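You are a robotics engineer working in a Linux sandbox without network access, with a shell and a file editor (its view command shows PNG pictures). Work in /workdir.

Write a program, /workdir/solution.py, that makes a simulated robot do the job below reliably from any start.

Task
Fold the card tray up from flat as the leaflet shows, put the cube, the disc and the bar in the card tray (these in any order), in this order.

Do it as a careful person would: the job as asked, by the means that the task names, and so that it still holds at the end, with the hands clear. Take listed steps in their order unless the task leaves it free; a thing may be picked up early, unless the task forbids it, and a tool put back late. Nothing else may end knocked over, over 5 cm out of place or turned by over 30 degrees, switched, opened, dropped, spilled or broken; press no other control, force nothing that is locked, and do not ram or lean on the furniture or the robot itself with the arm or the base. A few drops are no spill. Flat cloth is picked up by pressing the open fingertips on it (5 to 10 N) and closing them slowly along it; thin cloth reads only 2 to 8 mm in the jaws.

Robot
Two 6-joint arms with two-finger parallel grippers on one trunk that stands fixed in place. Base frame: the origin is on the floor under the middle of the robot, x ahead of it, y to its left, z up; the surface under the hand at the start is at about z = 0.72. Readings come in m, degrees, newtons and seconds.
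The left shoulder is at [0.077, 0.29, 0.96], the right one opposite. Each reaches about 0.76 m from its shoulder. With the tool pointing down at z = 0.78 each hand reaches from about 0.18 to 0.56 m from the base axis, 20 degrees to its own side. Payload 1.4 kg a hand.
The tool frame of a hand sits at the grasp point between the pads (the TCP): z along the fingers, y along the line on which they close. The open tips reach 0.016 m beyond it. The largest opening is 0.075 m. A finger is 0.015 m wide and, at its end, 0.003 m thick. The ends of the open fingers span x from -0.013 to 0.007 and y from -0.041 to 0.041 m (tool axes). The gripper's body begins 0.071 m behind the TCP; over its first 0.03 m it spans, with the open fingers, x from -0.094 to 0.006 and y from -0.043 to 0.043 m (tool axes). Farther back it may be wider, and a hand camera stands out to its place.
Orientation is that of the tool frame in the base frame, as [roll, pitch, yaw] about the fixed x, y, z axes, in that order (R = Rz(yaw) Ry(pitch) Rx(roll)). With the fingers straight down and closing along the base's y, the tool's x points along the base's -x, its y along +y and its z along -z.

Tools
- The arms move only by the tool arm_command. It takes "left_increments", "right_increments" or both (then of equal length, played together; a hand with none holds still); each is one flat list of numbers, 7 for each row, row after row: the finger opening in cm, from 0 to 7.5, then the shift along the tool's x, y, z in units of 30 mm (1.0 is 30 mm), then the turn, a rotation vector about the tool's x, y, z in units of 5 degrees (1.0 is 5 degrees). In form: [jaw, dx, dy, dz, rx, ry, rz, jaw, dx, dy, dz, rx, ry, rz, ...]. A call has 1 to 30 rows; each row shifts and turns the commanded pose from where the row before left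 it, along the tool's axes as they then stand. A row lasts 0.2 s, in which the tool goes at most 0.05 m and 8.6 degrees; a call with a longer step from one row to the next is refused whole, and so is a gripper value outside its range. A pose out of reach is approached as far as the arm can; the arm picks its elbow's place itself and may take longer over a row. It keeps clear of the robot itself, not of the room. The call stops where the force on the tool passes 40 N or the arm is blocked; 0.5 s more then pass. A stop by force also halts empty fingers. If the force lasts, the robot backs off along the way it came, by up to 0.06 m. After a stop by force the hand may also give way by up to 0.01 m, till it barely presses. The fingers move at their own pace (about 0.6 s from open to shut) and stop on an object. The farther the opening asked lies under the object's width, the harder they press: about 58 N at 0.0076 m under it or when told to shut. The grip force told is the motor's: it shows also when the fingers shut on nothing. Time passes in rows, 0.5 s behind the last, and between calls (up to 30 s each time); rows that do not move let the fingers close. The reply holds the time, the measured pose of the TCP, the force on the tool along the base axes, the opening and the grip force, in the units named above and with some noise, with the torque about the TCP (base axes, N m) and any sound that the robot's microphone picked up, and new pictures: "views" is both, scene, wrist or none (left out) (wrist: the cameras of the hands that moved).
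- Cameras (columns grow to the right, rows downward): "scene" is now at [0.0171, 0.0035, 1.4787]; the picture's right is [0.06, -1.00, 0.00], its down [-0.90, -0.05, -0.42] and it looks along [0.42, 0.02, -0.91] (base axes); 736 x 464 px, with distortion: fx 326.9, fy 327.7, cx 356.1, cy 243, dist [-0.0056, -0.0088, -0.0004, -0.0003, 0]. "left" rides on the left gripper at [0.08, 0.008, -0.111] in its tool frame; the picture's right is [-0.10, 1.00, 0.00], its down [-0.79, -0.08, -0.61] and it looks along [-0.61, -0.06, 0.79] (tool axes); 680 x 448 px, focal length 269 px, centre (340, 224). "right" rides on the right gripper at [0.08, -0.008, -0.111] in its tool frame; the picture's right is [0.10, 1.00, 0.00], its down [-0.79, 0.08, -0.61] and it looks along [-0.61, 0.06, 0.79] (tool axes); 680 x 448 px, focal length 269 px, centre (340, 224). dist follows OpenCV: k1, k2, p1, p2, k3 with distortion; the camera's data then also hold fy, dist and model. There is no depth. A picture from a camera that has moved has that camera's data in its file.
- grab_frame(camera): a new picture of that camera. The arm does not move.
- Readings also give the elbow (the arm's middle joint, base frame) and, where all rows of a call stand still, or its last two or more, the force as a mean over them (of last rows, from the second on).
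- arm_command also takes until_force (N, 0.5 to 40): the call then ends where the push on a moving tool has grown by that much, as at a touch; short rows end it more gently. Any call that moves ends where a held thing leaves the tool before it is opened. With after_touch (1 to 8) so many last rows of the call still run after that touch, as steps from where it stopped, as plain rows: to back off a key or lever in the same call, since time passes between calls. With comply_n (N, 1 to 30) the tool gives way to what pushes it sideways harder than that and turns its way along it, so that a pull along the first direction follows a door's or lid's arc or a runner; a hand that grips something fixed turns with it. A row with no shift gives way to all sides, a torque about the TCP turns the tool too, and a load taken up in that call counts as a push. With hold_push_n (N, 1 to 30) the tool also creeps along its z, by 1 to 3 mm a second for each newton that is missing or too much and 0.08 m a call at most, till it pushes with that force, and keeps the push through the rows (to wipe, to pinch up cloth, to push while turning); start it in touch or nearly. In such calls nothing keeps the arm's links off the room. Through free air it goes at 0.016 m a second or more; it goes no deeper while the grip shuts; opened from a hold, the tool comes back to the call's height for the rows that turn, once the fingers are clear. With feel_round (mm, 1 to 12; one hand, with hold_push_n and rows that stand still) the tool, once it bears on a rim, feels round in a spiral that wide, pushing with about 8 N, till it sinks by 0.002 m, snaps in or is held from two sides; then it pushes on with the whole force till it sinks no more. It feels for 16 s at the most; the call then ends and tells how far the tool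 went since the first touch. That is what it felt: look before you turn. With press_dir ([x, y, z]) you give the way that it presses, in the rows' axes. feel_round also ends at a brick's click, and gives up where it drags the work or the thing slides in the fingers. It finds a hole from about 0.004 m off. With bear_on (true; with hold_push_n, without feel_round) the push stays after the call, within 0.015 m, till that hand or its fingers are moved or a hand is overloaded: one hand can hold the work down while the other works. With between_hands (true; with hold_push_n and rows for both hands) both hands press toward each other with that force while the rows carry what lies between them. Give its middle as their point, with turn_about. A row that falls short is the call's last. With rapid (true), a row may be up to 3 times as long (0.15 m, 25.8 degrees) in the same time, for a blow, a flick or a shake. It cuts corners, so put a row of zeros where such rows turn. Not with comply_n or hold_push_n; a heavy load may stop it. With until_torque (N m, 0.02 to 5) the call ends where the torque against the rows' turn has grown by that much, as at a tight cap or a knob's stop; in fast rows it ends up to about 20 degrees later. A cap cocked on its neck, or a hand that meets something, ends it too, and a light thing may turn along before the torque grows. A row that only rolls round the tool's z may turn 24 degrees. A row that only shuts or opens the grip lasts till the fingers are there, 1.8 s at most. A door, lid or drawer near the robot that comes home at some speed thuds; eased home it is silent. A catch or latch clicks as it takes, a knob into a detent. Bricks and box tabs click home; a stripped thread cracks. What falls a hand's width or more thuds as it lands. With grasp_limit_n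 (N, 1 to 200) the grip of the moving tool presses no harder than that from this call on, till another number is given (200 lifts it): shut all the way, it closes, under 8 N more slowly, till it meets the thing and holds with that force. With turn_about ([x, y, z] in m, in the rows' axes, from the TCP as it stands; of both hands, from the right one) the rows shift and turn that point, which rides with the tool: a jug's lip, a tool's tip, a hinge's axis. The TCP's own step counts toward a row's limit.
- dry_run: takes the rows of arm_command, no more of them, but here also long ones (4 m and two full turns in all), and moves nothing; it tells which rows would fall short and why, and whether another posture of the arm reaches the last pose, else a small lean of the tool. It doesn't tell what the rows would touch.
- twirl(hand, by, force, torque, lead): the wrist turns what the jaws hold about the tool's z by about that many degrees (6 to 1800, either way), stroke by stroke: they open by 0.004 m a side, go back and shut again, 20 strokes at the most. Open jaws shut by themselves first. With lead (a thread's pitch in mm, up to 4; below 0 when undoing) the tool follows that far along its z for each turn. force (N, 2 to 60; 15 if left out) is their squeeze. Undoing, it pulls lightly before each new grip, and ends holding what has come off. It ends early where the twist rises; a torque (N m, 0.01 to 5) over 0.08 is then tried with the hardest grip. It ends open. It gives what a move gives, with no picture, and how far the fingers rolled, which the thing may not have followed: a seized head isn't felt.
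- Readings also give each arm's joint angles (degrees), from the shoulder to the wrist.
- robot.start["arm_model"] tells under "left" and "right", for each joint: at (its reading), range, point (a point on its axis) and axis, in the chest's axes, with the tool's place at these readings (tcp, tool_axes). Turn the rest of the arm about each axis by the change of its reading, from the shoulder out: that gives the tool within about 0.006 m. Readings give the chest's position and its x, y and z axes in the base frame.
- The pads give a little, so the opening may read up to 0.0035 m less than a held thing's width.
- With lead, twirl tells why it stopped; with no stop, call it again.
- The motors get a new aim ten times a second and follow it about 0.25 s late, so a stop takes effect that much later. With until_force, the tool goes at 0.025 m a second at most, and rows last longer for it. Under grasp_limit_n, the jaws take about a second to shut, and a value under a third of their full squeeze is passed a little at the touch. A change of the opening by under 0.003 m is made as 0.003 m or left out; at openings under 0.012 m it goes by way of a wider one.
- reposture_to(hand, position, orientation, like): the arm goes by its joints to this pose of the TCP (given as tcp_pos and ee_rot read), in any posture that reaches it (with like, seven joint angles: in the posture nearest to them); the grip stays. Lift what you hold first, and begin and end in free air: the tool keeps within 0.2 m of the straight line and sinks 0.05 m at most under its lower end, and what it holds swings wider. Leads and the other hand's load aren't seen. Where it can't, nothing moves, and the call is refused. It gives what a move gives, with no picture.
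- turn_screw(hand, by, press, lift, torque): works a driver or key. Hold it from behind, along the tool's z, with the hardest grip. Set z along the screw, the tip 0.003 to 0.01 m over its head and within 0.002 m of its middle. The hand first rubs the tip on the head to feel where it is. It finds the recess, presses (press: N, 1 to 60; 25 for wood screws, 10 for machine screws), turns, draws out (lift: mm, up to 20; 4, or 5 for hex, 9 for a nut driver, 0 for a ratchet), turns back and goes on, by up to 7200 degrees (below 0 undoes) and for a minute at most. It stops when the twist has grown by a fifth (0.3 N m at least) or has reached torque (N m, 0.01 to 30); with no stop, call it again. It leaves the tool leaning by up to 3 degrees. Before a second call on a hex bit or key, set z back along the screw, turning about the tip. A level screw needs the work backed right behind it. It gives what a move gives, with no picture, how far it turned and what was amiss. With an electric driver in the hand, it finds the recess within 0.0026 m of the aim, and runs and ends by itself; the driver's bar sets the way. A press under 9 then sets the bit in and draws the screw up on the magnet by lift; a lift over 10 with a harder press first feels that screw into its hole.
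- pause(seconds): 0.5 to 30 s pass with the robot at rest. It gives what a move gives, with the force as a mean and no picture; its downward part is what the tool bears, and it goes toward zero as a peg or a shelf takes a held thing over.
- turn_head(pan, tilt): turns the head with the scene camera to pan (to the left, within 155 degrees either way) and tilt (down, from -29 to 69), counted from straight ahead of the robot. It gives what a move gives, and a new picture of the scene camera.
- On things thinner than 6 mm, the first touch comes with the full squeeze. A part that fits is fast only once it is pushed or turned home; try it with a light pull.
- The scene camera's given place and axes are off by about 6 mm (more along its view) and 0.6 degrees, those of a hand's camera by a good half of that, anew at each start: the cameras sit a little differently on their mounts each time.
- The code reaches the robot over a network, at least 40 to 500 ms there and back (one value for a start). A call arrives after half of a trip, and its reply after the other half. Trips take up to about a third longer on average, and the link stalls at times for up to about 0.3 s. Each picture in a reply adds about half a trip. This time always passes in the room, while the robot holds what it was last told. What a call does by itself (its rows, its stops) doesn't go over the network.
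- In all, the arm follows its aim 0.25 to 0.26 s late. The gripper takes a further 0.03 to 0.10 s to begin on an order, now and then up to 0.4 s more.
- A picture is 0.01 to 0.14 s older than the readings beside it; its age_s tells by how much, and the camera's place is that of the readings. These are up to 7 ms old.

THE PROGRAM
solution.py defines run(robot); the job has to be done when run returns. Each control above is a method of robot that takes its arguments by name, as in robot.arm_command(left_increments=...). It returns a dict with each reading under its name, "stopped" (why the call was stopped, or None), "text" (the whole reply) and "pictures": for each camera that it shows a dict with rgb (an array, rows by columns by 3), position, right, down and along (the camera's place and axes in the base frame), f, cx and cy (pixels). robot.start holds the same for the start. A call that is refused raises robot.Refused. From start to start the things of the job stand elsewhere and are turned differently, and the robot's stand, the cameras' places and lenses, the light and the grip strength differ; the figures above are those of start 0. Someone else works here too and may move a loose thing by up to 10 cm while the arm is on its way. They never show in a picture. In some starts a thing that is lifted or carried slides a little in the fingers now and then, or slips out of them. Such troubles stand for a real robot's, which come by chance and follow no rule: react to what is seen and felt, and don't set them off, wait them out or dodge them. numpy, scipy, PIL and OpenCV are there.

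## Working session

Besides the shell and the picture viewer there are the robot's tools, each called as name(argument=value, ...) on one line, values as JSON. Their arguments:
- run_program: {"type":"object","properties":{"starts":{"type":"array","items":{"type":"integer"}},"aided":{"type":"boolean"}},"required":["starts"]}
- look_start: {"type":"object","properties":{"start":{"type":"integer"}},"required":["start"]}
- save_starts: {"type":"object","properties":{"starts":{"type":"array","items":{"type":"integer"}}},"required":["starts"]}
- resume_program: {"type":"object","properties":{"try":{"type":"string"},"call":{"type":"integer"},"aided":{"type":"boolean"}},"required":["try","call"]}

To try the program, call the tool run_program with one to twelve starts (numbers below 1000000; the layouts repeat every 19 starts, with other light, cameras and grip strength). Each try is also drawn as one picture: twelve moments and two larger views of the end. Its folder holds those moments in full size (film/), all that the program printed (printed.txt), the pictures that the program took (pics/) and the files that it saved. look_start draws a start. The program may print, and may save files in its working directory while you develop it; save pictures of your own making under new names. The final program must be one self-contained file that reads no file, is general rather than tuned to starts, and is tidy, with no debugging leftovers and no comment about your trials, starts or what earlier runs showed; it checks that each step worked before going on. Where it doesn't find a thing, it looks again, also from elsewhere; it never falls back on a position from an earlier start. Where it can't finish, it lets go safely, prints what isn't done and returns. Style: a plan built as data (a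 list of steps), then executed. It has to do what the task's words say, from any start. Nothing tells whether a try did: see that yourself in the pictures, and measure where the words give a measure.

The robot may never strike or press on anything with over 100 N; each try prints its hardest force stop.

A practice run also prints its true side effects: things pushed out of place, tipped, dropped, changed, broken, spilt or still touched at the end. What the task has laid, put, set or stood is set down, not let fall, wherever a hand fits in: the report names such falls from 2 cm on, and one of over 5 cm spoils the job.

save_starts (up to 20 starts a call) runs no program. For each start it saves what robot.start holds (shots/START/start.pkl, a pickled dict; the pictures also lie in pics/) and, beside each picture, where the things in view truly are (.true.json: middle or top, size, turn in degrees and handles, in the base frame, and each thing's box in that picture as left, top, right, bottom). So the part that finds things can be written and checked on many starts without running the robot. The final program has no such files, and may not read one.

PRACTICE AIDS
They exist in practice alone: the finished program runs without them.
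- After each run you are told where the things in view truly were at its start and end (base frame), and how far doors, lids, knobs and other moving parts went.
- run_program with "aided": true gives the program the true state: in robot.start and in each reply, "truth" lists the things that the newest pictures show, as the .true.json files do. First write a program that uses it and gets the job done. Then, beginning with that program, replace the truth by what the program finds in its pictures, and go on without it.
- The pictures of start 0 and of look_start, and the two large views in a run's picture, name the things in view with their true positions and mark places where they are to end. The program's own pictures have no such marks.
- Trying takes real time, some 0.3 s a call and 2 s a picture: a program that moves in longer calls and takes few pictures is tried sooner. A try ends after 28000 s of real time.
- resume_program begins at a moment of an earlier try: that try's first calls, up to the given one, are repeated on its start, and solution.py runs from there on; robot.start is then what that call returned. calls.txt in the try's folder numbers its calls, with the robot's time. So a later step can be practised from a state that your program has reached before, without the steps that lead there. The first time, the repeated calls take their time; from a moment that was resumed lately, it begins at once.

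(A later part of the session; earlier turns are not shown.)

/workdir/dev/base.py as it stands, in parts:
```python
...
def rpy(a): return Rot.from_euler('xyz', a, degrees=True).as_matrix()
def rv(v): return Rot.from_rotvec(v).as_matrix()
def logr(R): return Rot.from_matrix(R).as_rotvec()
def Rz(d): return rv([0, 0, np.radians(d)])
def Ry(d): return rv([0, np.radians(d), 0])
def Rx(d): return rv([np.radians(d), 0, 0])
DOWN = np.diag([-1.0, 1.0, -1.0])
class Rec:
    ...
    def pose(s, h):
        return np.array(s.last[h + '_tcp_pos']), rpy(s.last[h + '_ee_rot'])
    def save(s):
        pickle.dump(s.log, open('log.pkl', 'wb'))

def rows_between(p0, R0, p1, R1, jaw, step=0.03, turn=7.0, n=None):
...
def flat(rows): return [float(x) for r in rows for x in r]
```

View /workdir/tmp/a.png

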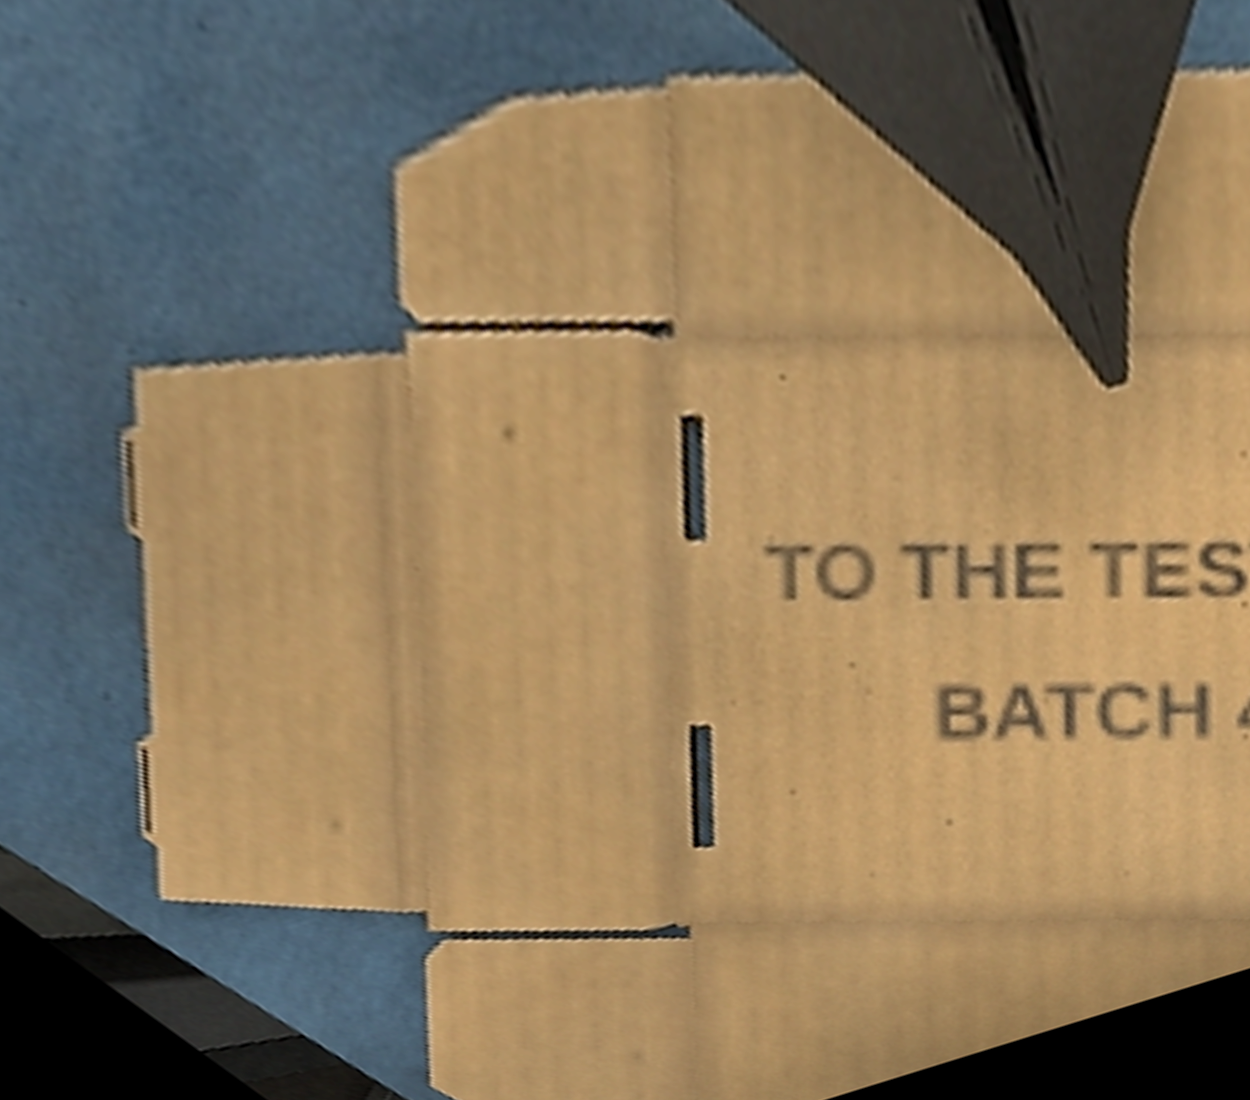

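```bash
cd /workdir/dev; cat > kin.py <<'EOF'
class Chain:
    """The arm's six joints, from the model that the robot gives."""
    def __init__(s, start, hand):
        m = start['arm_model'][hand]
        keep = [0, 1, 3, 4, 5, 6]
        chest = np.array([0, 0, round(start['chest position'][2], 3)])
        s.keep = keep
        s.at = np.radians(np.array(m['at'])[keep])
        s.range = np.radians(np.array(m['range'])[keep])
        s.point = np.array(m['point'])[keep] + chest
        s.axis = np.array(m['axis'])[keep]
        s.axis /= np.linalg.norm(s.axis, axis=1)[:, None]
        s.tcp = np.array(m['tcp']) + chest
        s.R = Rot.from_matrix(np.array(m['tool_axes']).T).as_matrix()
    def fk(s, q):
        R, t = np.eye(3), np.zeros(3)
        pts, axs = np.empty((6, 3)), np.empty((6, 3))
        turns = Rot.from_rotvec(s.axis * (q - s.at)[:, None]).as_matrix()
        for i in range(6):
            pts[i], axs[i] = R @ s.point[i] + t, R @ s.axis[i]
            t = t + R @ (s.point[i] - turns[i] @ s.point[i])
            R = R @ turns[i]
        return R @ s.tcp + t, R @ s.R, pts, axs
    def jac(s, q):
        p, R, pts, axs = s.fk(q)
        return p, R, np.vstack([np.cross(axs, p - pts).T, axs.T])
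    def ik(s, p, R, q=None, margin=0.0):
        q = np.array(s.at if q is None else q, float)
        w = np.array([1, 1, 1, .2, .2, .2])
        for _ in range(60):
            p0, R0, J = s.jac(q)
            e = np.r_[p - p0, logr(R @ R0.T)] * w
            if np.linalg.norm(e) < 2e-5: break
            J = J * w[:, None]
            d = np.linalg.solve(J.T @ J + 1e-5 * np.eye(6), J.T @ e)
            q = np.clip(q + d * min(1, 0.4 / np.abs(d).max()), s.range[:, 0] + margin, s.range[:, 1] - margin)
        return q, np.linalg.norm(e)
EOF
cat > e2.py <<'EOF'
def tool(yaw, tilt=0, roll=0):
    return Rz(yaw) @ Ry(-tilt) @ Rx(roll) @ DOWN
def run(robot):
    c = Rec(robot)
    cmd = {h: c.pose(h) for h in ('left', 'right')}
    ch = {h: Chain(robot.start, h) for h in cmd}
    tr = [t for t in robot.start['truth'] if t['name'] == 'card tray'][0]
    C = np.array(tr['centre'])
    def go(h, p, R, jaw=0.0, views=None):
        rows = rows_between(*cmd[h], np.array(p), R, jaw) + [[jaw * 100, 0, 0, 0, 0, 0, 0]] * 4
        while rows:
            kw = {'views': views} if views and len(rows) <= 30 else {}
            o = c('arm_command', **{h + '_increments': flat(rows[:30])}, **kw); rows = rows[30:]
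        cmd[h] = (np.array(p), R)
        if o['stopped']: print('stopped', o['stopped'])
        return o
    rng = np.random.default_rng(1)
    park = {'left': [0.30, 0.35, 0.95], 'right': [0.25, -0.42, 0.95]}
    try:
        for h in park: go(h, park[h], DOWN)
        c('grab_frame', camera='scene')
        for h in ('right', 'left'):
            n = 0
            go(h, [0.33, -0.1 if h == 'right' else 0, 0.9], DOWN)
            while n < 22:
                yaw = rng.uniform(-40, 130) * (1 if h == 'right' else -1)
                R = tool(yaw, rng.uniform(-20, 25), rng.uniform(-25, 25))
                p = C + np.r_[rng.uniform(-0.1, 0.05), rng.uniform(-0.12, 0.12), rng.uniform(0.06, 0.16)]
                q, e = ch[h].ik(p, R, margin=0.1)
                cam = p + R @ [0.08, 0, -0.111]; al = R @ [-0.61, 0, 0.79]
                hit = cam + al * (0.72 - cam[2]) / al[2]
                look = cam + (R @ [-0.35, 0, 0.93]) * (0.72 - cam[2]) / (R @ [-0.35, 0, 0.93])[2]
                if e > 1e-3 or np.linalg.norm(look - C) > 0.06 or cam[0] < 0.22 or p[0] < 0.24: continue
                go(h, p, R, views='wrist'); n += 1
            go(h, [0.33, -0.1 if h == 'right' else 0, 0.9], DOWN)
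            go(h, park[h], DOWN)
    finally:
        c.save()
EOF
cat base.py kin.py e2.py > ../solution.py
```

```text
(no output)
```

run_program(starts=[4,13], aided=true)

```text
start 4: the program ran to its end; ended at 166 s after 53 calls; force stops 0; side effects: none; picture: runs/003_start4/film.png
truly, at the start (base frame, m): card tray middle [0.345, -0.142, 0.721], turned -100.0 degrees; cube middle [0.575, 0.168, 0.736], turned -15.0 degrees; card tray inside top [0.349, -0.143, 0.723], turned -100.0 degrees; disc middle [0.558, 0.042, 0.73], turned 167.0 degrees; bar middle [0.501, 0.132, 0.729], turned 168.0 degrees; card tray left inner wall middle [0.377, 0.039, 0.721], turned to 0.0 degrees (shut 90.0, open 0.0); card tray front wall middle [0.258, -0.126, 0.721], turned to 0.0 degrees (shut 90.0, open 0.0); card tray left front ear middle [0.281, -0.006, 0.721], turned to 0.0 degrees (shut 90.0, open 0.0); card tray left wall top middle [0.372, 0.011, 0.721], turned to 0.0 degrees (shut 90.0, open 0.0); card tray right front ear middle [0.238, -0.247, 0.721], turned to 0.0 degrees (shut 90.0, open 0.0); card tray right outer wall middle [0.323, -0.265, 0.721], turned to 0.0 degrees (shut 90.0, open 0.0); card tray left outer wall middle [0.367, -0.019, 0.721], turned to 0.0 degrees (shut 90.0, open 0.0); card tray back wall middle [0.432, -0.157, 0.721], turned to 0.0 degrees (shut 90.0, open 0.0); card tray right wall top middle [0.318, -0.294, 0.721], turned to 0.0 degrees (shut 90.0, open 0.0); card tray right back ear middle [0.409, -0.277, 0.721], turned to 0.0 degrees (shut 90.0, open 0.0); card tray right inner wall middle [0.313, -0.323, 0.721], turned to 0.0 degrees (shut 90.0, open 0.0)
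truly, at the end (base frame, m): card tray middle [0.345, -0.142, 0.721], turned -100.0 degrees; cube middle [0.575, 0.168, 0.736], turned -15.0 degrees; card tray inside top [0.349, -0.143, 0.723], turned -100.0 degrees; disc middle [0.558, 0.042, 0.73], turned 167.0 degrees; bar middle [0.501, 0.132, 0.729], turned 168.0 degrees; card tray right inner wall middle [0.313, -0.323, 0.721], turned to 0.0 degrees (shut 90.0, open 0.0); card tray right wall top middle [0.318, -0.294, 0.721], turned to 0.0 degrees (shut 90.0, open 0.0); black hose plug middle [0.174, -0.589, 0.727], turned 45.0 degrees; card tray right outer wall middle [0.323, -0.265, 0.721], turned to 0.0 degrees (shut 90.0, open 0.0); card tray right front ear middle [0.238, -0.247, 0.721], turned to 0.0 degrees (shut 90.0, open 0.0); card tray right back ear middle [0.409, -0.277, 0.721], turned to 0.0 degrees (shut 90.0, open 0.0); yellow air hose middle [0.01, -0.557, 0.724]; card tray front wall middle [0.258, -0.126, 0.721], turned to 0.0 degrees (shut 90.0, open 0.0); card tray left inner wall middle [0.377, 0.039, 0.721], turned to 0.0 degrees (shut 90.0, open 0.0); card tray back wall middle [0.432, -0.157, 0.721], turned to 0.0 degrees (shut 90.0, open 0.0); card tray left wall top middle [0.372, 0.011, 0.721], turned to 0.0 degrees (shut 90.0, open 0.0)
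truly, parts that move: card tray left inner wall turns from 90 (shut) to 0 (open) degrees: 0 at the start, 0 to 0 on the way, 0 at the end; card tray front wall turns from 90 (shut) to 0 (open) degrees: 0 at the start, 0 to 0 on the way, 0 at the end; card tray left front ear turns from 90 (shut) to 0 (open) degrees: 0 at the start, 0 to 0 on the way, 0 at the end; card tray left wall top turns from 90 (shut) to 0 (open) degrees: 0 at the start, 0 to 0 on the way, 0 at the end; card tray right front ear turns from 90 (shut) to 0 (open) degrees: 0 at the start, 0 to 0 on the way, 0 at the end; card tray right outer wall turns from 90 (shut) to 0 (open) degrees: 0 at the start, 0 to 0 on the way, 0 at the end; card tray left outer wall turns from 90 (shut) to 0 (open) degrees: 0 at the start, 0 to 0 on the way, 0 at the end; card tray back wall turns from 90 (shut) to 0 (open) degrees: 0 at the start, 0 to 0 on the way, 0 at the end
stopped stopped in row 14 (left hand): the arm was blocked (forearm on something outside); the commanded pose is now the measured one

start 13: the program ran to its end; ended at 183 s after 53 calls; force stops 0; side effects: none; picture: runs/003_start13/film.png
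truly, at the start (base frame, m): card tray middle [0.358, -0.118, 0.721], turned -133.0 degrees; cube middle [0.568, 0.022, 0.736], turned -164.0 degrees; card tray inside top [0.361, -0.121, 0.723], turned -133.0 degrees; disc middle [0.504, 0.112, 0.73], turned -119.0 degrees; bar middle [0.638, 0.109, 0.729], turned -79.0 degrees; card tray left front ear middle [0.377, 0.03, 0.721], turned to 0.0 degrees (shut 90.0, open 0.0); card tray left inner wall middle [0.483, 0.017, 0.721], turned to 0.0 degrees (shut 90.0, open 0.0); card tray left wall top middle [0.463, -0.005, 0.721], turned to 0.0 degrees (shut 90.0, open 0.0); card tray left outer wall middle [0.443, -0.026, 0.721], turned to 0.0 degrees (shut 90.0, open 0.0); card tray right outer wall middle [0.273, -0.21, 0.721], turned to 0.0 degrees (shut 90.0, open 0.0); card tray right front ear middle [0.212, -0.149, 0.721], turned to 0.0 degrees (shut 90.0, open 0.0); card tray right wall top middle [0.253, -0.232, 0.721], turned to 0.0 degrees (shut 90.0, open 0.0); card tray front wall middle [0.293, -0.059, 0.721], turned to 0.0 degrees (shut 90.0, open 0.0); card tray right inner wall middle [0.233, -0.254, 0.721], turned to 0.0 degrees (shut 90.0, open 0.0); card tray right back ear middle [0.339, -0.267, 0.721], turned to 0.0 degrees (shut 90.0, open 0.0); card tray back wall middle [0.423, -0.178, 0.721], turned to 0.0 degrees (shut 90.0, open 0.0)
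truly, at the end (base frame, m): card tray middle [0.358, -0.118, 0.721], turned -133.0 degrees; cube middle [0.568, 0.022, 0.736], turned -164.0 degrees; card tray inside top [0.361, -0.121, 0.723], turned -133.0 degrees; disc middle [0.504, 0.112, 0.73], turned -119.0 degrees; bar middle [0.638, 0.109, 0.729], turned -79.0 degrees; black hose plug middle [0.21, -0.553, 0.727], turned 45.0 degrees; black air hose middle [0.111, -0.456, 0.724]; card tray right inner wall middle [0.233, -0.254, 0.721], turned to 0.0 degrees (shut 90.0, open 0.0); card tray right back ear middle [0.339, -0.267, 0.721], turned to 0.0 degrees (shut 90.0, open 0.0); red hose plug middle [0.183, -0.594, 0.727], turned 45.0 degrees; card tray right wall top middle [0.253, -0.232, 0.721], turned to 0.0 degrees (shut 90.0, open 0.0); card tray right outer wall middle [0.273, -0.21, 0.721], turned to 0.0 degrees (shut 90.0, open 0.0); card tray right front ear middle [0.212, -0.149, 0.721], turned to 0.0 degrees (shut 90.0, open 0.0); card tray back wall middle [0.423, -0.178, 0.721], turned to 0.0 degrees (shut 90.0, open 0.0); leaflet middle [0.599, -0.303, 0.853], turned -138.0 degrees; card tray left front ear middle [0.377, 0.03, 0.721], turned to 0.0 degrees (shut 90.0, open 0.0)
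truly, parts that move: card tray left front ear turns from 90 (shut) to 0 (open) degrees: 0 at the start, 0 to 0 on the way, 0 at the end; card tray left inner wall turns from 90 (shut) to 0 (open) degrees: 0 at the start, 0 to 0 on the way, 0 at the end; card tray left wall top turns from 90 (shut) to 0 (open) degrees: 0 at the start, 0 to 0 on the way, 0 at the end; card tray left outer wall turns from 90 (shut) to 0 (open) degrees: 0 at the start, 0 to 0 on the way, 0 at the end; card tray right outer wall turns from 90 (shut) to 0 (open) degrees: 0 at the start, 0 to 0 on the way, 0 at the end; card tray right front ear turns from 90 (shut) to 0 (open) degrees: 0 at the start, 0 to 0 on the way, 0 at the end; card tray right wall top turns from 90 (shut) to 0 (open) degrees: 0 at the start, 0 to 0 on the way, 0 at the end; card tray front wall turns from 90 (shut) to 0 (open) degrees: 0 at the start, 0 to 0 on the way, 0 at the end
```

```bash
cd /workdir/dev; cat > vis0.py <<'EOF'
import cv2
from scipy.ndimage import map_coordinates
from scipy.optimize import least_squares

class View:
    def __init__(s, pic):
        s.rgb = pic['rgb']
        s.pos = np.array(pic['position'], float)
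        s.R = Rot.from_matrix(np.array([pic['right'], pic['down'], pic['along']]).T).as_matrix()
        s.f = np.array([pic['f'], pic.get('fy', pic['f'])])
        s.c = np.array([pic['cx'], pic['cy']]) - 0.5
        s.dist = pic.get('dist')
        im = cv2.GaussianBlur(s.rgb.astype(np.float32), (0, 0), 0.7)
        s.warm = im[..., 0] - im[..., 2]
        s.hue = s.warm / (im[..., 0] + im[..., 2] + 8)
        s.h, s.w = s.hue.shape
    def project(s, P, pos=None, R=None):
        d = (P - (s.pos if pos is None else pos)) @ (s.R if R is None else R)
        z = np.maximum(d[..., 2], 1e-3)
        x, y = d[..., 0] / z, d[..., 1] / z
        if s.dist is not None:
            k1, k2, p1, p2, k3 = s.dist
            r = np.minimum(x * x + y * y, 3.0); g = 1 + r * (k1 + r * (k2 + r * k3))
            x, y = x * g + 2 * p1 * x * y + p2 * (r + 2 * x * x), y * g + p1 * (r + 2 * y * y) + 2 * p2 * x * y
        return np.stack([x, y], -1) * s.f + s.c
    def at(s, im, uv):
        return map_coordinates(im, [uv[..., 1], uv[..., 0]], order=1, cval=np.nan)

DIM0 = dict(wy=114.9, ey0=112.4, ex1=127.6, ey1=110.5, ex2=152., ey2=96., iy0=59., iy1=55.7, ix=207.2, sx0=89., sx1=93.6, sy0=19.3, sy1=45.8)
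def outline(D):
    """Edge samples: point, outward normal."""
    segs = [((0, D['wy']), (92, D['wy'])), ((98, D['ey0']), (D['ex1'], D['ey1'])), ((D['ex1'], D['ey1']), (D['ex2'], D['ey2'])),
            ((D['ex2'], D['ey2']), (D['ex2'], 70)), ((156, D['iy0']), (D['ix'], D['iy1'])), ((D['ix'], D['iy1']), (D['ix'], 46)), ((D['ix'], 18), (D['ix'], 0))]
    cnt = [12, 5, 4, 5, 8, 2, 4]
    P, N = [], []
    for (a, b), n in zip(segs, cnt):
        a, b = np.array(a, float), np.array(b, float); t = (b - a) / np.linalg.norm(b - a)
        for k in (np.arange(n) + 0.7) / (n + 0.4):
            for sx in (1, -1):
                for sy in (1, -1):
                    P.append([*((a + k * (b - a)) * [sx, sy] / 1000), 0]); N.append([-t[1] * sx, t[0] * sy, 0])
    return np.array(P), np.array(N)

def edge_points(v, pos, R, P, N):
    P = P.copy()
    P[:, 2] = np.where(((pos - P) * N).sum(1) > 0, 0.0, 0.003)
    uv = v.project(P, pos, R)
    t = v.project(P + 0.002 * np.cross(N, [0, 0, 1]), pos, R) - uv
    n = np.stack([t[:, 1], -t[:, 0]], 1); n /= np.linalg.norm(n, axis=1)[:, None] + 1e-9
    n *= np.sign(((v.project(P + 0.002 * N, pos, R) - uv) * n).sum(1))[:, None]
    return P, uv, n

def find_edges(v, uv, n, reach):
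    s = np.arange(-reach - 4, reach + 4.1, 0.5)
    S = uv[:, None] + s[None, :, None] * n[:, None]
    warm, hue = v.at(v.warm, S), v.at(v.hue, S)
    g = warm[:, 6:-10] - warm[:, 10:-6]
    ok = (hue[:, :-16] > 0.12) & (hue[:, 16:] < -0.06) & (hue[:, :-16] - hue[:, 16:] > 0.35)
    g = np.nan_to_num(g); sc = np.where(ok, g, 0) * (1 - 0.5 * (s[8:-8] / (reach + 1)) ** 2)
    k = np.clip(sc.argmax(1), 1, sc.shape[1] - 2); i = np.arange(len(k))
    a, b, c = g[i, k - 1], g[i, k], g[i, k + 1]
    off = s[8:-8][k] + 0.5 * np.clip(0.5 * (a - c) / np.minimum(a - 2 * b + c, -1e-6), -1, 1)
    return uv + off[:, None] * n, sc[i, k] > 8

def fit_view(v, pos, R, D=DIM0, reaches=(40, 25, 12, 6, 3, 3)):
    """Camera pose in the blank's frame."""
    P0, N = outline(D)
    pos0, R0 = pos, R
    x = np.zeros(6)
    for reach in reaches:
        P, uv, n = edge_points(v, pos, R, P0, N)
        hit, ok = find_edges(v, uv, n, reach)
        if ok.sum() < 10: return None
        def res(x):
            r = ((v.project(P[ok], pos0 + x[:3], rv(x[3:]) @ R0) - hit[ok]) * n[ok]).sum(1)
            return np.r_[r, x[:3] / 0.03, x[3:] / 0.15]
        x = least_squares(res, x, loss='cauchy', f_scale=max(0.5, reach / 5), x_scale=[.001] * 3 + [.005] * 3).x
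        pos, R = pos0 + x[:3], rv(x[3:]) @ R0
    r = res(x)[:-6]
    return pos, R, ok, hit, n, r
EOF
cat > cal1.py <<'EOF'
exec(open('base.py').read()+open('kin.py').read()+open('vis0.py').read())
import json
obs=[]
def add(pic,C,yaw,tag):
    v=View(pic); Rt=Rz(yaw); C=np.array([C[0],C[1],0.72])
    f=fit_view(v,Rt.T@(v.pos-C),Rt.T@v.R,reaches=(40,25,12,6,3,3) if 'dist' not in pic else (10,6,3,3))
    if f is None: print(tag,'none'); return
    pos,R,ok,hit,n,r=f
    good=(np.abs(r)<1).sum()
    if good>40 and good>0.8*ok.sum(): obs.append((v,pos,R,ok,hit,n,tag,Rt.T@(v.pos-C),Rt.T@v.R))
    else: print(tag,'bad',ok.sum(),good)
for st in (4,13):
    log=pickle.load(open(f'../runs/003_start{st}/log.pkl','rb'))
    tr=[t for t in log[0][2]['truth'] if t['name']=='card tray'][0]
    for i,(nm,kw,o) in enumerate(log):
        for k,p in o.get('pictures',{}).items():
            if i and k!='scene': add(p,tr['centre'],tr['yaw'],(st,i,k))
for st in range(19):
    d=pickle.load(open(f'../shots/{st}/start.pkl','rb'))
    tr=[t for t in json.load(open(f'../shots/{st}/pics/000_scene.true.json'))['things'] if t['name']=='card tray'][0]
    add(d['pictures']['scene'],tr['centre'],tr['yaw'],(st,0,'scene'))
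print(len(obs))
keys=list(DIM0)[:9]
def res(x):
    D=dict(DIM0); D.update(zip(keys,x[:9])); P0,N=outline(D); out=[]
    for j,(v,pos,R,ok,hit,n,tag,p0,R0) in enumerate(obs):
        y=x[9+6*j:15+6*j]; P=P0.copy(); P[:,2]=np.where(((pos-P)*N).sum(1)>0,0,0.003)
        p1,R1=pos+y[:3]/1000,rv(y[3:]/1000)@R
        out.append(((v.project(P[ok],p1,R1)-hit[ok])*n[ok]).sum(1)/0.5)
        if tag[2]=='scene': out.append(np.r_[(p1-p0)/0.008,logr(R1@R0.T)/0.012])
    out.append([(x[2]-127.6)/3,(x[0]-114.9)/0.05])
    return np.concatenate(out)
from scipy.sparse import lil_matrix
x0=np.r_[[DIM0[k] for k in keys],np.zeros(6*len(obs))]
S=lil_matrix((len(res(x0)),len(x0))); S[:,:9]=1; i=0
for j,o in enumerate(obs):
    m=o[3].sum()+(6 if o[6][2]=='scene' else 0); S[i:i+m,9+6*j:15+6*j]=1; i+=m
s=least_squares(res,x0,jac_sparsity=S,loss='soft_l1',max_nfev=40,x_scale='jac')
print(dict(zip(keys,np.round(s.x[:9],2))),np.std(s.fun)*.5,np.median(np.abs(s.fun))*.5)
print('scene dz',np.round([ (o[1]+s.x[9+6*j:12+6*j]/1000-o[7])[2]*1000 for j,o in enumerate(obs) if o[6][2]=='scene']))
EOF
time python3 cal1.py
```

```text
(4, 18, 'right') bad 114 89
106
{'wy': np.float64(114.89), 'ey0': np.float64(112.71), 'ex1': np.float64(127.75), 'ey1': np.float64(110.72), 'ex2': np.float64(152.84), 'ey2': np.float64(96.93), 'iy0': np.float64(59.04), 'iy1': np.float64(55.98), 'ix': np.float64(209.66)} 0.14226877125031415 0.07162643611102067
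scene dz [-4.  3. -0. -2. -3. -6. -2.  6. -1.  4.  6. -1. 11. 10.  1. -7. 15.  9.
 15.]
real	0m5.995s
user	0m7.744s
sys	0m0.498s
```

```bash
cd /workdir/dev; sed -i "s/^DIM0 = .*/DIM0 = dict(wy=114.9, ey0=112.7, ex1=127.75, ey1=110.7, ex2=152.8, ey2=96.9, iy0=59.0, iy1=56.0, ix=209.65)/" vis0.py; cat > cal2.py <<'EOF'
exec(open('base.py').read()+open('kin.py').read()+open('vis0.py').read())
np.set_printoptions(linewidth=200,suppress=True,precision=2)
data={}
for st in (4,13):
    log=pickle.load(open(f'../runs/003_start{st}/log.pkl','rb'))
    tr=[t for t in log[0][2]['truth'] if t['name']=='card tray'][0]
    C=np.array([*tr['centre'][:2],0.72]); Rt=Rz(tr['yaw'])
    for h in('left','right'):
        ch=Chain(log[0][2],h); L=[]; qprev=None
        for i,(nm,kw,o) in enumerate(log):
            if h+'_tcp_pos' not in o: continue
            q=np.radians(np.array(o[h+'_joint angles'])[ch.keep])
            p=o.get('pictures',{}).get(h)
            if i and p is not None:
                v=View(p); f=fit_view(v,Rt.T@(v.pos-C),Rt.T@v.R)
                if f is not None and (np.abs(f[5])<1).sum()>max(40,0.85*f[2].sum()):
                    pf,Rf,_,_=ch.fk(q)
                    L.append(dict(q=q,dq=q-qprev,v=v,pos=Rt@f[0]+C,R=Rt@f[1],f=f,fkerr=np.r_[(pf-o[h+'_tcp_pos'])*1000,np.degrees(logr(Rf@rpy(o[h+'_ee_rot']).T))],tcp=np.array(o[h+'_tcp_pos']),Rtcp=rpy(o[h+'_ee_rot'])))
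            qprev=q
        data[st,h]=(ch,L,C)
        print(st,h,len(L),'fk err max',np.abs([l['fkerr'] for l in L]).max(0))
        E=np.array([np.r_[(l['pos']+l['R']@l['v'].R.T@(l['tcp']-l['v'].pos)-l['tcp'])*1000,np.degrees(logr(l['R']@l['v'].R.T))] for l in L])
        print(' tcp err mean',E.mean(0),'std',E.std(0))
pickle.dump({k:(v[0].__dict__,[{a:(b if a not in('v','f') else (b.pos,b.R) if a=='v' else None) for a,b in l.items()} for l in v[1]],v[2]) for k,v in data.items()},open('cal.pkl','wb'))
def grav(ch,q):
    p,R,pts,axs=ch.fk(q)
    coms=[(pts[1]+pts[2])/2,(pts[2]+pts[3])/2,(pts[3]+pts[5])/2,pts[5]+R@[0,0,0.03]]; ms=[1.5,1.0,0.8,0.7]; first=[1,2,3,5]
    return np.array([sum(axs[j]@np.cross(c-pts[j],[0,0,-9.81*m]) for c,m,f in zip(coms,ms,first) if f>=j) for j in range(6)])
for key,(ch,L,C) in data.items():
  for mode in ('off','off+g','off+b','off+g+b'):
    G=[grav(ch,l['q']) for l in L]; 
    def res(x):
        out=[]
        for l,g in zip(L,G):
            dq=x[:6]+('g' in mode)*x[15:21]*g+('b' in mode)*x[21:27]*np.sign(l['dq'])
            p0,R0,_,_=ch.fk(l['q']); p1,R1,_,_=ch.fk(l['q']+np.radians(dq))
            D=R1@R0.T; cp=p1+D@(l['v'].pos-p0); cR=D@l['v'].R
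            cp=cp+cR@x[6:9]/1000; cR=cR@rv(np.radians(x[9:12]))
            Y=Rz(x[14]); mp=Y@(l['pos']-C)+C+[x[12]/1000,x[13]/1000,0]; mR=Y@l['R']
            # error at the tray point
            e=(mp+mR@cR.T@(l['tcp']-cp)-l['tcp'])*1000
            out.append(np.r_[e,np.degrees(logr(mR@cR.T))*4])
        return np.r_[np.concatenate(out),x[:6]/5,x[6:9]/4,x[9:12]/.4,x[12:14]/.5,x[14]/.4,x[15:21]/3,x[21:]/2]
    s=least_squares(res,np.zeros(27)); r=s.fun[:6*len(L)].reshape(-1,6)/[1,1,1,4,4,4]
    print(key,mode,'rms',r.std(0),'off',s.x[:6],'cam',s.x[6:12],*(('g',s.x[15:21]) if 'g' in mode else ()),*(('b',s.x[21:]) if 'b' in mode else ()))
EOF
time python3 cal2.py
```

```text
4 left 22 fk err max [0.54 0.55 0.84 0.12 0.09 0.12]
 tcp err mean [-5.02 -5.65  2.99 -1.19 -2.82 -2.57] std [2.88 2.55 2.28 0.29 0.66 0.14]
4 right 22 fk err max [0.58 0.44 0.33 0.09 0.13 0.1 ]
 tcp err mean [ 1.7   0.98  2.9  -1.2  -2.32  2.95] std [2.06 2.47 1.86 0.47 0.29 0.35]
13 left 22 fk err max [0.44 0.59 0.47 0.12 0.1  0.08]
 tcp err mean [-3.93  5.84 -0.7  -0.83  0.46  1.24] std [2.02 2.8  1.6  0.23 0.26 0.29]
13 right 22 fk err max [0.61 0.61 0.51 0.09 0.11 0.12]
 tcp err mean [-0.39 -0.38 -0.36  1.56 -0.18 -0.73] std [1.1  2.04 1.84 0.24 0.35 0.32]
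(4, 'left') off rms [0.83 1.   1.65 0.15 0.13 0.21] off [ 1.3   0.17  0.95 -3.31  0.58 -3.42] cam [ 1.25  1.66 -7.93 -0.35  0.02  0.05]
(4, 'left') off+g rms [0.79 1.   1.56 0.18 0.12 0.21] off [ 1.28 -0.81  1.13 -3.27  0.54 -3.4 ] cam [ 1.14  0.63 -6.33 -0.3   0.01  0.04] g [0.   0.05 0.04 0.01 2.03 0.  ]
(4, 'left') off+b rms [0.74 0.98 1.57 0.15 0.1  0.19] off [ 1.31  0.27  0.91 -3.38  0.59 -3.38] cam [ 1.35  2.05 -8.4  -0.36  0.04  0.05] b [-0.04 -0.09 -0.09 -0.05 -0.11 -0.08]
(4, 'left') off+g+b rms [0.73 0.93 1.44 0.17 0.12 0.19] off [ 1.3  -1.28  2.2  -3.37  0.57 -3.35] cam [ 1.33  1.04 -6.84 -0.3   0.02  0.04] g [ 0.    0.09 -0.17 -0.02  1.86  0.  ] b [-0.03 -0.14 -0.09 -0.04 -0.03 -0.09]
(4, 'right') off rms [0.51 0.61 0.75 0.16 0.18 0.14] off [ 1.45 -0.39  1.14 -2.36  2.45 -2.13] cam [-1.43  3.28 -5.12  0.11  0.18  0.16]
(4, 'right') off+g rms [0.6  0.52 0.5  0.15 0.12 0.14] off [ 1.51 -1.55  0.93 -1.6   2.44 -1.99] cam [-1.68  1.21 -2.63  0.08  0.17  0.15] g [ 0.    0.09 -0.02  1.05  0.89 -0.  ]
(4, 'right') off+b rms [0.55 0.56 0.71 0.15 0.17 0.1 ] off [ 1.46 -0.44  1.05 -2.24  2.48 -2.14] cam [-1.39  2.87 -4.67  0.11  0.21  0.19] b [-0.03  0.03 -0.   -0.08 -0.04 -0.09]
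(4, 'right') off+g+b rms [0.58 0.48 0.5  0.15 0.12 0.1 ] off [ 1.51 -1.65  0.74 -1.62  2.46 -1.99] cam [-1.63  1.22 -2.75  0.09  0.19  0.17] g [-0.    0.11  0.02  0.97  0.61  0.  ] b [-0.02 -0.02  0.02 -0.03 -0.03 -0.08]
(13, 'left') off rms [0.89 0.8  0.95 0.14 0.09 0.17] off [-0.3  -0.5   1.72 -1.57 -0.53  1.04] cam [-0.2  -1.44 -5.17 -0.11 -0.15 -0.14]
(13, 'left') off+g rms [0.86 0.77 0.92 0.12 0.11 0.17] off [-0.31 -1.19  2.26 -1.53 -0.55  1.08] cam [-0.25 -2.12 -4.09 -0.06 -0.17 -0.16] g [-0.    0.03 -0.06 -0.01  1.44  0.  ]
(13, 'left') off+b rms [0.85 0.71 0.94 0.11 0.1  0.1 ] off [-0.31 -0.45  1.71 -1.6  -0.53  1.06] cam [-0.22 -1.17 -5.36 -0.13 -0.14 -0.14] b [-0.07 -0.02 -0.02 -0.01 -0.11 -0.09]
(13, 'left') off+g+b rms [0.81 0.68 0.9  0.11 0.11 0.1 ] off [-0.32 -1.12  2.09 -1.57 -0.54  1.08] cam [-0.25 -1.56 -4.75 -0.08 -0.17 -0.16] g [-0.    0.04 -0.04 -0.12  1.26  0.  ] b [-0.07 -0.05 -0.01 -0.   -0.06 -0.09]
(13, 'right') off rms [0.59 0.76 1.04 0.15 0.22 0.18] off [-0.35 -0.77  1.92 -2.35 -1.41 -0.18] cam [-2.28  4.   -1.01  0.34 -0.14 -0.05]
(13, 'right') off+g rms [0.56 0.81 0.62 0.16 0.15 0.18] off [-0.32 -2.41  1.95 -1.5  -1.38 -0.04] cam [-2.53  1.51  2.15  0.31 -0.15 -0.05] g [-0.    0.13 -0.07  1.14  1.67  0.  ]
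(13, 'right') off+b rms [0.65 0.62 0.92 0.13 0.17 0.13] off [-0.3  -0.92  1.87 -2.19 -1.33 -0.13] cam [-2.35  3.48 -0.14  0.37 -0.09 -0.01] b [-0.09  0.05 -0.05 -0.13 -0.1  -0.07]
(13, 'right') off+g+b rms [0.58 0.7  0.62 0.14 0.14 0.13] off [-0.29 -2.27  1.74 -1.62 -1.35 -0.02] cam [-2.54  1.87  1.78  0.34 -0.12 -0.03] g [-0.    0.12 -0.02  0.91  0.97  0.  ] b [-0.08 -0.01 -0.02 -0.06 -0.08 -0.06]
real	0m14.839s
user	0m14.694s
sys	0m0.288s
```

```bash
cd /workdir/dev; cat > e3.py <<'EOF'
def run(robot):
    c = Rec(robot)
    import os
    print(os.getcwd(), os.path.exists('/workdir/dev/base.py'))
    cmd = {h: c.pose(h) for h in ('left', 'right')}
    def go(h, p, R, jaw=0.0, views=None):
        rows = rows_between(*cmd[h], np.array(p), R, jaw) + [[jaw * 100, 0, 0, 0, 0, 0, 0]] * 4
        while rows:
            kw = {'views': views} if views and len(rows) <= 30 else {}
            o = c('arm_command', **{h + '_increments': flat(rows[:30])}, **kw); rows = rows[30:]
        cmd[h] = (np.array(p), R)
        if o['stopped']: print('stopped', o['stopped'])
        print(np.round(o[h+'_tcp_pos']-np.array(p),4), o[h+'_joint angles'])
        return o
    try:
        go('left', [0.30, 0.35, 0.95], DOWN)
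        go('right', [0.30, -0.15, 1.0], DOWN, jaw=0.075, views='wrist')
        R = Rz(90) @ Ry(-45) @ DOWN
        go('right', [0.27, -0.02, 1.0], R)
        R = Rz(70) @ Ry(-85) @ DOWN
        for a in (-90, -60, -30, 0, 30, 60, 90):
            go('right', [0.27, 0.0, 1.04], R @ Rz(a), views='both' if a==0 else 'scene')
        go('right', [0.27, 0.0, 1.04], R @ Rz(90), jaw=0.075, views='scene')
        go('right', [0.27, 0.0, 1.04], R @ Rz(0), jaw=0.075, views='both')
    finally:
        c.save()
EOF
cat base.py kin.py e3.py > ../solution.py
```

```text
(no output)
```

run_program(starts=[4])

```text
start 4: the program ran to its end; ended at 34 s after 12 calls; force stops 0; side effects: none; picture: runs/004_start4/film.png
truly, at the start (base frame, m): card tray middle [0.345, -0.142, 0.721], turned -100.0 degrees; cube middle [0.575, 0.168, 0.736], turned -15.0 degrees; card tray inside top [0.349, -0.143, 0.723], turned -100.0 degrees; disc middle [0.558, 0.042, 0.73], turned 167.0 degrees; bar middle [0.501, 0.132, 0.729], turned 168.0 degrees; card tray left inner wall middle [0.377, 0.039, 0.721], turned to 0.0 degrees (shut 90.0, open 0.0); card tray front wall middle [0.258, -0.126, 0.721], turned to 0.0 degrees (shut 90.0, open 0.0); card tray left front ear middle [0.281, -0.006, 0.721], turned to 0.0 degrees (shut 90.0, open 0.0); card tray left wall top middle [0.372, 0.011, 0.721], turned to 0.0 degrees (shut 90.0, open 0.0); card tray right front ear middle [0.238, -0.247, 0.721], turned to 0.0 degrees (shut 90.0, open 0.0); card tray right outer wall middle [0.323, -0.265, 0.721], turned to 0.0 degrees (shut 90.0, open 0.0); card tray left outer wall middle [0.367, -0.019, 0.721], turned to 0.0 degrees (shut 90.0, open 0.0); card tray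 back wall middle [0.432, -0.157, 0.721], turned to 0.0 degrees (shut 90.0, open 0.0); card tray right wall top middle [0.318, -0.294, 0.721], turned to 0.0 degrees (shut 90.0, open 0.0); card tray right back ear middle [0.409, -0.277, 0.721], turned to 0.0 degrees (shut 90.0, open 0.0); card tray right inner wall middle [0.313, -0.323, 0.721], turned to 0.0 degrees (shut 90.0, open 0.0)
truly, at the end (base frame, m): card tray middle [0.345, -0.142, 0.721], turned -100.0 degrees; cube middle [0.575, 0.168, 0.736], turned -15.0 degrees; card tray inside top [0.349, -0.143, 0.723], turned -100.0 degrees; disc middle [0.558, 0.042, 0.73], turned 167.0 degrees; bar middle [0.501, 0.132, 0.729], turned 168.0 degrees; card tray left front ear middle [0.281, -0.006, 0.721], turned to 0.0 degrees (shut 90.0, open 0.0); card tray left outer wall middle [0.367, -0.019, 0.721], turned to 0.0 degrees (shut 90.0, open 0.0); card tray left wall top middle [0.372, 0.011, 0.721], turned to 0.0 degrees (shut 90.0, open 0.0); card tray left inner wall middle [0.377, 0.039, 0.721], turned to 0.0 degrees (shut 90.0, open 0.0); card tray front wall middle [0.258, -0.126, 0.721], turned to 0.0 degrees (shut 90.0, open 0.0); card tray left back ear middle [0.452, -0.037, 0.721], turned to 0.0 degrees (shut 90.0, open 0.0); card tray back wall middle [0.432, -0.157, 0.721], turned to 0.0 degrees (shut 90.0, open 0.0); card tray right front ear middle [0.238, -0.247, 0.721], turned to 0.0 degrees (shut 90.0, open 0.0); card tray right outer wall middle [0.323, -0.265, 0.721], turned to 0.0 degrees (shut 90.0, open 0.0); card tray right wall top middle [0.318, -0.294, 0.721], turned to 0.0 degrees (shut 90.0, open 0.0)
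truly, parts that move: card tray left inner wall turns from 90 (shut) to 0 (open) degrees: 0 at the start, 0 to 0 on the way, 0 at the end; card tray front wall turns from 90 (shut) to 0 (open) degrees: 0 at the start, 0 to 0 on the way, 0 at the end; card tray left front ear turns from 90 (shut) to 0 (open) degrees: 0 at the start, 0 to 0 on the way, 0 at the end; card tray left wall top turns from 90 (shut) to 0 (open) degrees: 0 at the start, 0 to 0 on the way, 0 at the end; card tray right front ear turns from 90 (shut) to 0 (open) degrees: 0 at the start, 0 to 0 on the way, 0 at the end; card tray right outer wall turns from 90 (shut) to 0 (open) degrees: 0 at the start, 0 to 0 on the way, 0 at the end; card tray left outer wall turns from 90 (shut) to 0 (open) degrees: 0 at the start, 0 to 0 on the way, 0 at the end; card tray back wall turns from 90 (shut) to 0 (open) degrees: 0 at the start, 0 to 0 on the way, 0 at the end
/workdir/runs/004_start4 True
stopped stopped in row 9 (left hand): the arm was blocked (forearm on something outside); the commanded pose is now the measured one
[-0.0021 -0.0142  0.0029] [-7.1, 2.9, 0.0, 107.8, 69.2, 90.6, -5.8]
[-0.0029 -0.001   0.0001] [27.9, 10.5, 0.0, 88.6, 81.2, 89.7, 27.4]
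[-0.001 -0.002 -0.001] [42.7, -6.0, 0.0, 112.5, 40.0, 59.2, -36.7]
[ 0.0003 -0.0005 -0.0028] [55.0, -24.5, 0.0, 161.7, -41.5, 75.2, -90.7]
[ 0.0006 -0.0003  0.002 ] [53.6, -27.6, 0.0, 157.5, -35.2, 74.0, -62.2]
[ 0.0008 -0.0003  0.0022] [49.2, -27.8, 0.0, 153.7, -31.3, 69.4, -32.4]
[ 0.0012 -0.0002  0.0017] [43.8, -25.7, 0.0, 151.1, -30.5, 64.1, -3.2]
[ 0.0003 -0.0008 -0.0022] [38.7, -22.1, 0.0, 150.5, -32.1, 59.1, 26.4]
[ 0.0005 -0.0004 -0.0016] [35.0, -17.5, 0.0, 151.7, -37.7, 55.5, 56.2]
[ 0.0006  0.0001 -0.0013] [33.6, -12.8, 0.0, 154.3, -44.9, 53.8, 85.9]
[-0.0001  0.0003 -0.0019] [33.7, -12.8, 0.0, 154.4, -44.9, 53.9, 85.9]
[-0.0001  0.0014  0.0032] [43.6, -25.4, 0.0, 150.9, -30.8, 63.3, -1.7]
```

```bash
cd /workdir/runs/004_start4/pics; ls | grep png | tr '\n' ' '; python3 - <<'EOF'
import glob,cv2,numpy as np
fs=sorted(glob.glob('*_scene.png'))[1:]
ims=[]
for f in fs:
    im=cv2.imread(f)[90:290,260:510].astype(np.float32)
    im=cv2.resize(255*(im/255)**0.55,None,fx=2,fy=2,interpolation=cv2.INTER_CUBIC).clip(0,255).astype(np.uint8); ims.append(im)
cv2.imwrite('/workdir/tmp/a.png',np.vstack([np.hstack(ims[i:i+3]) for i in (0,3,6)]))
EOF
cd /workdir/dev; cat > e4.py <<'EOF'
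def run(robot):
    c = Rec(robot)
    for pan, tilt in ((60, 25), (0, 10), (-60, 25), (120, 30)):
        c('turn_head', pan=pan, tilt=tilt)
    c.save()
EOF
cat base.py e4.py > ../solution.py
```

```text
000_left.png 000_right.png 000_scene.png 002_right.png 005_scene.png 006_scene.png 007_scene.png 008_right.png 008_scene.png 009_scene.png 010_scene.png 011_scene.png 012_scene.png 013_right.png 013_scene.png 
```

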